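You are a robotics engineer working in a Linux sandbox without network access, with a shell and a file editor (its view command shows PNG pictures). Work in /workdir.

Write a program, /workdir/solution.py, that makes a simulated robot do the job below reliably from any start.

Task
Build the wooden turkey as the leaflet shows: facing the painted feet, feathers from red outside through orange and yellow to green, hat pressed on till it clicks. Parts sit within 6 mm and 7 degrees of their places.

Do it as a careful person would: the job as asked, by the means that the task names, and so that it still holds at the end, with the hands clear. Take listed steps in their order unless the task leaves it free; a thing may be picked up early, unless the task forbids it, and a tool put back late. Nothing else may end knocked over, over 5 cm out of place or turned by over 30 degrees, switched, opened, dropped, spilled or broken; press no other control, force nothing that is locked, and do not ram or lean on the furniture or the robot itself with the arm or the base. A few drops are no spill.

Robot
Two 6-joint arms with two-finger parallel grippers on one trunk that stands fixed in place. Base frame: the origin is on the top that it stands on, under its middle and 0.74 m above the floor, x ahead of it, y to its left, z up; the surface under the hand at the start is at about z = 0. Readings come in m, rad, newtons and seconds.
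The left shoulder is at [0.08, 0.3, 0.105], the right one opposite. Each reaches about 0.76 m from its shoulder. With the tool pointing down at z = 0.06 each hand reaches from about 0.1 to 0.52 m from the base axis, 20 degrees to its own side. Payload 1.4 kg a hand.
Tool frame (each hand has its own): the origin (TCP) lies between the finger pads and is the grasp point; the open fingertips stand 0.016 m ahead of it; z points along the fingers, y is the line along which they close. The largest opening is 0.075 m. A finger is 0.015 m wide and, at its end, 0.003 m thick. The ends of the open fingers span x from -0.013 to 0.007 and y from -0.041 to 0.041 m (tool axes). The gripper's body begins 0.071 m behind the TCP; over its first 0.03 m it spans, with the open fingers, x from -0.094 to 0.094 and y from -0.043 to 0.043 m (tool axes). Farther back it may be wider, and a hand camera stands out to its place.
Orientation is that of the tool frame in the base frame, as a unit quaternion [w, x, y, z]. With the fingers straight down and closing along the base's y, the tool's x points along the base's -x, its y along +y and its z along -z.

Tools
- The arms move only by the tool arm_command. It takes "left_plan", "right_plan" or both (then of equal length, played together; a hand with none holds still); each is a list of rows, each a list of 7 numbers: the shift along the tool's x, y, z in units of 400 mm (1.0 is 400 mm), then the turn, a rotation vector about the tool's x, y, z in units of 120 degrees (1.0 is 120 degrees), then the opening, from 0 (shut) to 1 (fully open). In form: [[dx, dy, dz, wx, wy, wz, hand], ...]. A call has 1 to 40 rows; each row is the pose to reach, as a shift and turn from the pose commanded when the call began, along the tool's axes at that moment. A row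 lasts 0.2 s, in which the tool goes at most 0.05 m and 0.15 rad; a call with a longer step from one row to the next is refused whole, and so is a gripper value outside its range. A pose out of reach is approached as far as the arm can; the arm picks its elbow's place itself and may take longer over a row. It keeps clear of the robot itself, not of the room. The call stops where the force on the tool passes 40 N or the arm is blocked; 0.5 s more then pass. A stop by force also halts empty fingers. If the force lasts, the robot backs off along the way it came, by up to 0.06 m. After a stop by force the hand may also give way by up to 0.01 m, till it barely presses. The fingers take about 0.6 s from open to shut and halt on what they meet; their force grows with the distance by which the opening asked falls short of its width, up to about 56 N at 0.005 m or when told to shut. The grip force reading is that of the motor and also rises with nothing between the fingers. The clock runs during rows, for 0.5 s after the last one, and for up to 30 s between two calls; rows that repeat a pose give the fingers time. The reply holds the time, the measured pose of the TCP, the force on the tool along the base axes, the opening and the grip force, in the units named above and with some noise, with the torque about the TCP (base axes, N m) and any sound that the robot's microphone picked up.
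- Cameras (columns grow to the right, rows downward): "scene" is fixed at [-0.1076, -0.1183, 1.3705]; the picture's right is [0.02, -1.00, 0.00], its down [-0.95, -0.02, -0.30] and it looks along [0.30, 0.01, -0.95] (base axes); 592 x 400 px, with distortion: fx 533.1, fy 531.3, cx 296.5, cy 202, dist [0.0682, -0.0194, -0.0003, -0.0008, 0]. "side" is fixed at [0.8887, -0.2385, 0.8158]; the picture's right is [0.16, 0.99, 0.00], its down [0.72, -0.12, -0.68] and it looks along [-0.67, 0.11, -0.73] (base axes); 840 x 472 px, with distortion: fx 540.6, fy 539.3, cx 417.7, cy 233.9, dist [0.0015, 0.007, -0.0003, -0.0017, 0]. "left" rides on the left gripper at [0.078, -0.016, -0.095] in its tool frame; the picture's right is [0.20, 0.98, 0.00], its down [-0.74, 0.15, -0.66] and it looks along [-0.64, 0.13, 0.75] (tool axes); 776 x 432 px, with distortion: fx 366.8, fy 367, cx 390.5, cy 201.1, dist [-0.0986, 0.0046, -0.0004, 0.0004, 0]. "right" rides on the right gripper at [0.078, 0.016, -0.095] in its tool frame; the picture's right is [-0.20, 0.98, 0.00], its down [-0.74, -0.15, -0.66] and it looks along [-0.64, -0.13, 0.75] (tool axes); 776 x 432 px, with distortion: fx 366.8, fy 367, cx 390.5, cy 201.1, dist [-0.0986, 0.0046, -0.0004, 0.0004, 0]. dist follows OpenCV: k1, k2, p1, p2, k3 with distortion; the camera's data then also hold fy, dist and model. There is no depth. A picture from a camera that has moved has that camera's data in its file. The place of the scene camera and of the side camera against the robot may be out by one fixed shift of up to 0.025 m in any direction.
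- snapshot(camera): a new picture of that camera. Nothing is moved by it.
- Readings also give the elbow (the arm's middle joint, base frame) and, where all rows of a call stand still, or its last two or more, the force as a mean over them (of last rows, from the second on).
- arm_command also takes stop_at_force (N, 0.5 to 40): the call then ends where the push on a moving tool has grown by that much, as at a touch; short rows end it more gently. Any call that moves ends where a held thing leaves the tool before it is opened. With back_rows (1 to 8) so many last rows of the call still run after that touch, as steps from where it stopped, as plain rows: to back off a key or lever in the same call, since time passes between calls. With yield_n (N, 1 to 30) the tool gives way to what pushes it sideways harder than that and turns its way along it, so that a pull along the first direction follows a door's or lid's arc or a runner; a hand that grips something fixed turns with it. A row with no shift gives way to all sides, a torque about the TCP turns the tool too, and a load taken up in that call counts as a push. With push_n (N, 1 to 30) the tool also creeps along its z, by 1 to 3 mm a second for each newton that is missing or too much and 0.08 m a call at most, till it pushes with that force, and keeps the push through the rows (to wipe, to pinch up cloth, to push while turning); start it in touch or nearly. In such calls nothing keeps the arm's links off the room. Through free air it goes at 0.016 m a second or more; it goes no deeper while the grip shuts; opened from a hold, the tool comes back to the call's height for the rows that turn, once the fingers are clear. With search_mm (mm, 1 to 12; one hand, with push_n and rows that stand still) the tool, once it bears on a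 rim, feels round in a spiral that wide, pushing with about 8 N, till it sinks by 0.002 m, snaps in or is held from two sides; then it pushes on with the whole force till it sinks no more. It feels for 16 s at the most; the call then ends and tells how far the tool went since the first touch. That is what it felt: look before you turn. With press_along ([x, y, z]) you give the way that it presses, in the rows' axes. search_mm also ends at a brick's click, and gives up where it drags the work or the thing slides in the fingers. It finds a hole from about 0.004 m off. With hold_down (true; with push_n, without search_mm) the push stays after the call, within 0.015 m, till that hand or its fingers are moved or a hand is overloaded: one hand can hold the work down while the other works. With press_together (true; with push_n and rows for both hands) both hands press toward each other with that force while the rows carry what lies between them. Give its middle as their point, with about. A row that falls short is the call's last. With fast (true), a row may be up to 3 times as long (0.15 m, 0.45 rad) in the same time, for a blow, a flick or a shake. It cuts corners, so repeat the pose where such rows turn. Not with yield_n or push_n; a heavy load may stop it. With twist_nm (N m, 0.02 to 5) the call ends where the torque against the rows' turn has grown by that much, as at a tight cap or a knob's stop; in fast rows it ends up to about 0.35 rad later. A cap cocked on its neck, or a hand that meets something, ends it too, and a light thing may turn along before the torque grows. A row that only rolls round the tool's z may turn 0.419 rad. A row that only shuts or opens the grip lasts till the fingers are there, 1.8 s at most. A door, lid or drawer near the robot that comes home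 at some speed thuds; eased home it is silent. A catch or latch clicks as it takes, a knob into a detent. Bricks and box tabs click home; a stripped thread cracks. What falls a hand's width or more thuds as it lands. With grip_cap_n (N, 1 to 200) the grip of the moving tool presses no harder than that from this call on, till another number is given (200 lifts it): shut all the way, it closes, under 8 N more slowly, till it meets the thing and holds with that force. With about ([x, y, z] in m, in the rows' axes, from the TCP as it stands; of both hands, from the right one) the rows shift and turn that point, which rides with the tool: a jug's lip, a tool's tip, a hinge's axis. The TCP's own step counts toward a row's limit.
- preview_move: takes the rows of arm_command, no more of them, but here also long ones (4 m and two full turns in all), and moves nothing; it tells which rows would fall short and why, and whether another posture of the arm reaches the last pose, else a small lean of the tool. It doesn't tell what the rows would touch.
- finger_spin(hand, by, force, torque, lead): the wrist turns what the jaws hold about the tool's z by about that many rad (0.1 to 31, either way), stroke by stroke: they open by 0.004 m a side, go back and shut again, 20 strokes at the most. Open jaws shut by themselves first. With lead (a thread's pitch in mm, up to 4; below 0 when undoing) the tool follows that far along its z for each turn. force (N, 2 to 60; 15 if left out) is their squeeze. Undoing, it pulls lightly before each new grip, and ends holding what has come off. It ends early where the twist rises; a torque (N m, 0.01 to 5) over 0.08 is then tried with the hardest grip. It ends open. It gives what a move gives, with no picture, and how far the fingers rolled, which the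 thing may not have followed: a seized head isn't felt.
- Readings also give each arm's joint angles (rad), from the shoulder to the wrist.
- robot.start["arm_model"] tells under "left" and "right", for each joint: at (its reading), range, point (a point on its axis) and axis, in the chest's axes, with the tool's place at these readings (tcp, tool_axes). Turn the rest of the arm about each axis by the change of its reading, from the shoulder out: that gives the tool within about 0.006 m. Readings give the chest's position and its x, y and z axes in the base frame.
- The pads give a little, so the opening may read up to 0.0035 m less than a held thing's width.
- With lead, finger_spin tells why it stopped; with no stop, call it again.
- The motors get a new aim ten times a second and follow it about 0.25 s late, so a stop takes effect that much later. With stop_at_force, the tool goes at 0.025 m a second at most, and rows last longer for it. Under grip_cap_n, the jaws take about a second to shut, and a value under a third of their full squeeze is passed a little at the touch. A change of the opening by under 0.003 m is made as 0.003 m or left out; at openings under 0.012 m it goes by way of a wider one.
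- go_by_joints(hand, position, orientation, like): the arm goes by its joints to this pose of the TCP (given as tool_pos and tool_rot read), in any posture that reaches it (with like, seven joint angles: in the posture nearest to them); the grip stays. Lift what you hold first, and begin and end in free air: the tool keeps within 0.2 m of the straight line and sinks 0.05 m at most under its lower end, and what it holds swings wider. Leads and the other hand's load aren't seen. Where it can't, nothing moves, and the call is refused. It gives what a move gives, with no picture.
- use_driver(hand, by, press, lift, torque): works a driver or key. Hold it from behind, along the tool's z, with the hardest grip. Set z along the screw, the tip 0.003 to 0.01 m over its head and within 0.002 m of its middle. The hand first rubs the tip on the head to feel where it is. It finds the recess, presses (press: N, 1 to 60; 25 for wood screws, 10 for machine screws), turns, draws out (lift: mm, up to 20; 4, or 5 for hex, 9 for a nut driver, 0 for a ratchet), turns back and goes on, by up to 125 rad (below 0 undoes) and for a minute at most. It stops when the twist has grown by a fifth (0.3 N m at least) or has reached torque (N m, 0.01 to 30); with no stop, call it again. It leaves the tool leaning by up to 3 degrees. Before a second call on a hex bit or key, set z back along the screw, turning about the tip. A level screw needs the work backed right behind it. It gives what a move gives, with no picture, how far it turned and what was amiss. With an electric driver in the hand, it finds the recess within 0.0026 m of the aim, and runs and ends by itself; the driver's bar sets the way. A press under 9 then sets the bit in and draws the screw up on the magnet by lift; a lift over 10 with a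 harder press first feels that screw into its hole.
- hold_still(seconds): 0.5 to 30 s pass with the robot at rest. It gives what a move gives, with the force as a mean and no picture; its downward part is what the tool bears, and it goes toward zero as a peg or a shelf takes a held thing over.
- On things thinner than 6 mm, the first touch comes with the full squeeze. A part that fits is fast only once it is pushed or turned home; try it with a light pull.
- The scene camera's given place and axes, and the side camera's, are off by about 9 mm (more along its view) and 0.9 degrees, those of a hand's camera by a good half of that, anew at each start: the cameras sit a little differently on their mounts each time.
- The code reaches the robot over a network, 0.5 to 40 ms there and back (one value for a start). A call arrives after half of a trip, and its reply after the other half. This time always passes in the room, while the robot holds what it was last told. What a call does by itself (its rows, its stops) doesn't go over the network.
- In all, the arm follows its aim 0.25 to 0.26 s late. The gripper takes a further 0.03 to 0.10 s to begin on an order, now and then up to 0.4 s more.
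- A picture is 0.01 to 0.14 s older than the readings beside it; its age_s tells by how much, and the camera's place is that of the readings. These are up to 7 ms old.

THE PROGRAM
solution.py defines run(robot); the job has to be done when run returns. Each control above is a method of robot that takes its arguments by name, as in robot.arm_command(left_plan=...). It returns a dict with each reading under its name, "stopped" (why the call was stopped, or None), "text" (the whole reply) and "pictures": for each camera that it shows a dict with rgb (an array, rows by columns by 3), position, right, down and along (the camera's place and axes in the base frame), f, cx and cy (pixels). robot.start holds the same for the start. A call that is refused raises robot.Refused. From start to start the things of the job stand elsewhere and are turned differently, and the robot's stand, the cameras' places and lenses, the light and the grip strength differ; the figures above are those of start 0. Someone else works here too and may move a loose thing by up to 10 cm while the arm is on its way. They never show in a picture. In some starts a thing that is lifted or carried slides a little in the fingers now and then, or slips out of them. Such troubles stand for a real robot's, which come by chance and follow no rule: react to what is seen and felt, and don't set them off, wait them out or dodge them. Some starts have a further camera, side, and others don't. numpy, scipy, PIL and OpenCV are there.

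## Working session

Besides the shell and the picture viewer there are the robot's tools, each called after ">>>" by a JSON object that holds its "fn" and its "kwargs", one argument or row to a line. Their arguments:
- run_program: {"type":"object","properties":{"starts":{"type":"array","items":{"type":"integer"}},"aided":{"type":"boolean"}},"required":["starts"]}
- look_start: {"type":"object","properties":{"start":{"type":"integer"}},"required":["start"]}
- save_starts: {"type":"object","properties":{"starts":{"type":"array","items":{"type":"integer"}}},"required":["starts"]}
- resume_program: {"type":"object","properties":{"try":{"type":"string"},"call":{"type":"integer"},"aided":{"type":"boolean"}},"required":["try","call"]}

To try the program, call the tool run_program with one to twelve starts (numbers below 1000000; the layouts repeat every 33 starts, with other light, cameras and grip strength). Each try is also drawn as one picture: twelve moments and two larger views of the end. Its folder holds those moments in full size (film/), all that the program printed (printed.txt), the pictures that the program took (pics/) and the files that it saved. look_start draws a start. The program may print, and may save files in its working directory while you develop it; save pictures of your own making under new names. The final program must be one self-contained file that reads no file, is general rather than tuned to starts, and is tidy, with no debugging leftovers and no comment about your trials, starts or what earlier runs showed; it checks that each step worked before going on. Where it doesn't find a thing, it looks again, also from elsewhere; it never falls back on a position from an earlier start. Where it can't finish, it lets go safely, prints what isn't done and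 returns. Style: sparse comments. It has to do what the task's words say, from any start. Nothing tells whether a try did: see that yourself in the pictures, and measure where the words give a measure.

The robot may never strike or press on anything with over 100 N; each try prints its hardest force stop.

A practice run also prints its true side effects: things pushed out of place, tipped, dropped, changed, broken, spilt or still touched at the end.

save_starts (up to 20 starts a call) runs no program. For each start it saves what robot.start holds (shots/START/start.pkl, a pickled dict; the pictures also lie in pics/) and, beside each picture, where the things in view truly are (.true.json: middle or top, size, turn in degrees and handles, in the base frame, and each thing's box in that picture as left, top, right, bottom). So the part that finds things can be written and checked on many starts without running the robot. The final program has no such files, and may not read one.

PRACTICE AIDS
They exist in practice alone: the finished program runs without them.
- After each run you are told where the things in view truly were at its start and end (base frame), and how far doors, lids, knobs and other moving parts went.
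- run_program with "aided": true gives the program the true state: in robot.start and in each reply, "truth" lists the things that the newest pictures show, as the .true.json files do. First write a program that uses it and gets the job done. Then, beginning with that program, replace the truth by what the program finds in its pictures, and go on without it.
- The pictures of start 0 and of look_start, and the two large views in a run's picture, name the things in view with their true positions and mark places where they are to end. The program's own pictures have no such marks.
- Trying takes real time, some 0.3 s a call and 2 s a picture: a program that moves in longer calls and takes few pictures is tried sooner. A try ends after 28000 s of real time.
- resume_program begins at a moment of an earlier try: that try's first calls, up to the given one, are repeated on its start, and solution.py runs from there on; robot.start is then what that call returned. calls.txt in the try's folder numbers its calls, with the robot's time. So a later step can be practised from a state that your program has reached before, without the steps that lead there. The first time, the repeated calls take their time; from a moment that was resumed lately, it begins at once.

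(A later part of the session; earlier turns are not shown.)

View /workdir/runs/057_start91/film.png

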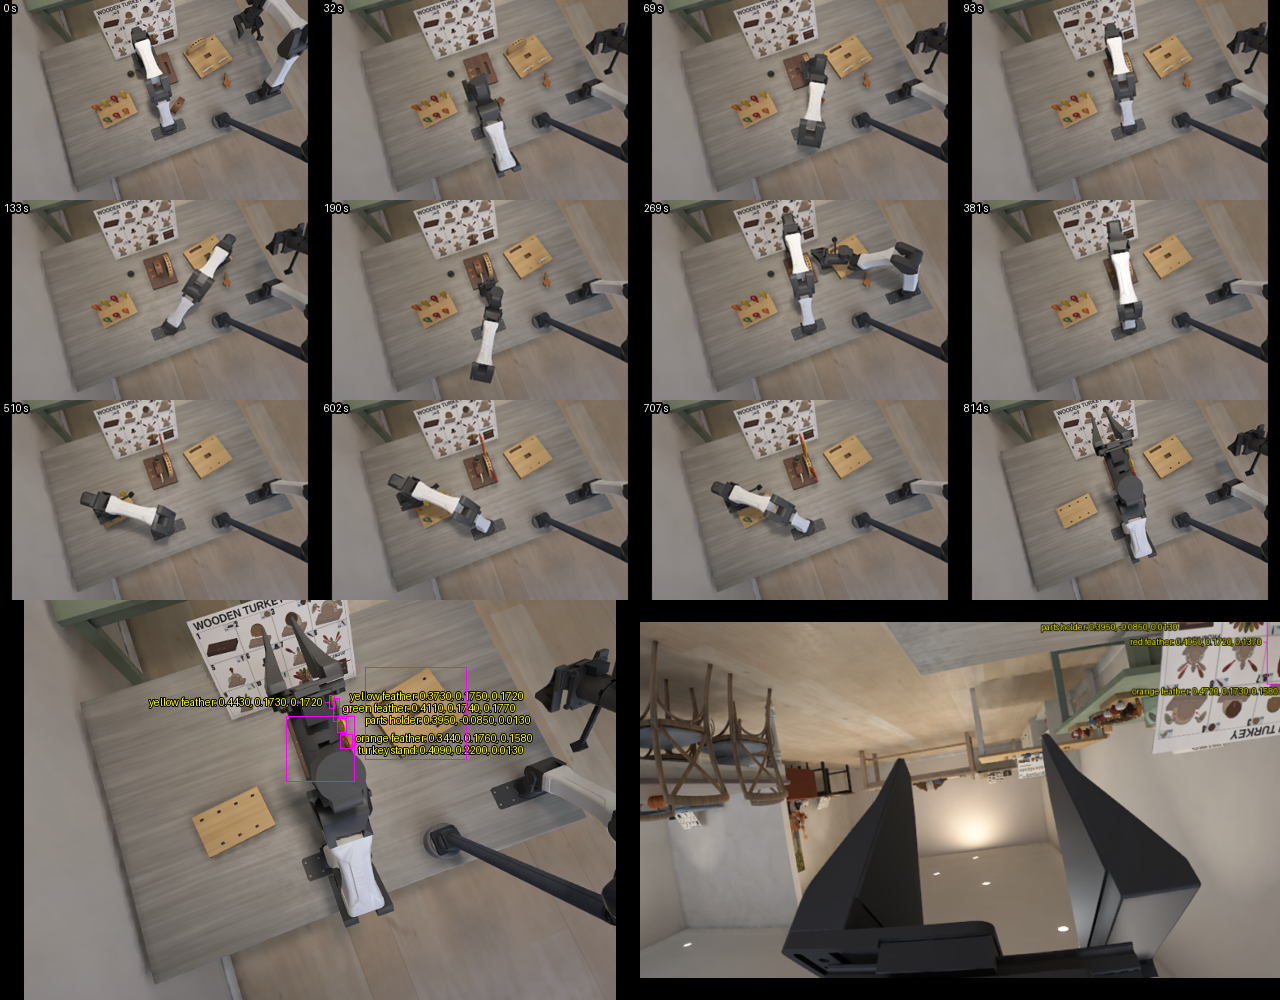

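```bash
cd /workdir; grep -n -B2 -A2 "clicked" solution.py | head -70; for r in runs/057_start9[13456] runs/057_start5[567] runs/058_start16[2567]; do cmp solution.py $r/solution.py && echo -n "same "; done; echo; cp solution.py fallback_058.py; grep -n -E "open\(|pickle|truth|imwrite|sys\.|os\." solution.py; grep -c "#" solution.py
```

```text
2016-        self.robot, self.world = robot, World(robot.start)
2017-        self.arms, self.reply = self.world.arms, robot.start
2018:        self.aim, self.seen, self.clicked = dict.fromkeys(HANDS), {}, False
2019-        self.grip = {hand: min(1.0, arm.width / OPENING) for hand, arm in self.arms.items()}
2020-        self.lead = {hand: LEAD.copy() for hand in HANDS}
--
2035-    def took(self, reply):
2036-        self.reply = reply
2037:        self.clicked |= bool(re.search(r"heard:.*(snap|click)", reply["text"]))
2038-        self.world.take_readings(reply)
2039-
--
2449-            builder.slide(self.hand, self.tool(-self.thing.kind.depth - 0.001), pace=0.004, touching=True)
2450-            for force in HAT_FORCES:
2451:                if not builder.clicked:
2452-                    builder.press(self.hand, self.step.pose(), force)
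2453-            builder.relax(self.hand)
2454-            self.watch()
2455:            if builder.clicked:
2456-                self.straighten(self.step.owner)
2457-        except Mishap:
2458:            if not builder.clicked:
2459-                raise
2460:        if not builder.clicked:
2461-            raise Mishap("the hat does not click")
2462-
--
2773-    def done(self, step):
2774-        thing = step.part()
2775:        return bool(thing) and (self.clicked if step.name == "hat" else thing.standout() < 0.004)
2776-
2777-    def open_steps(self):
same same same same same same same same same same same same 
19
```

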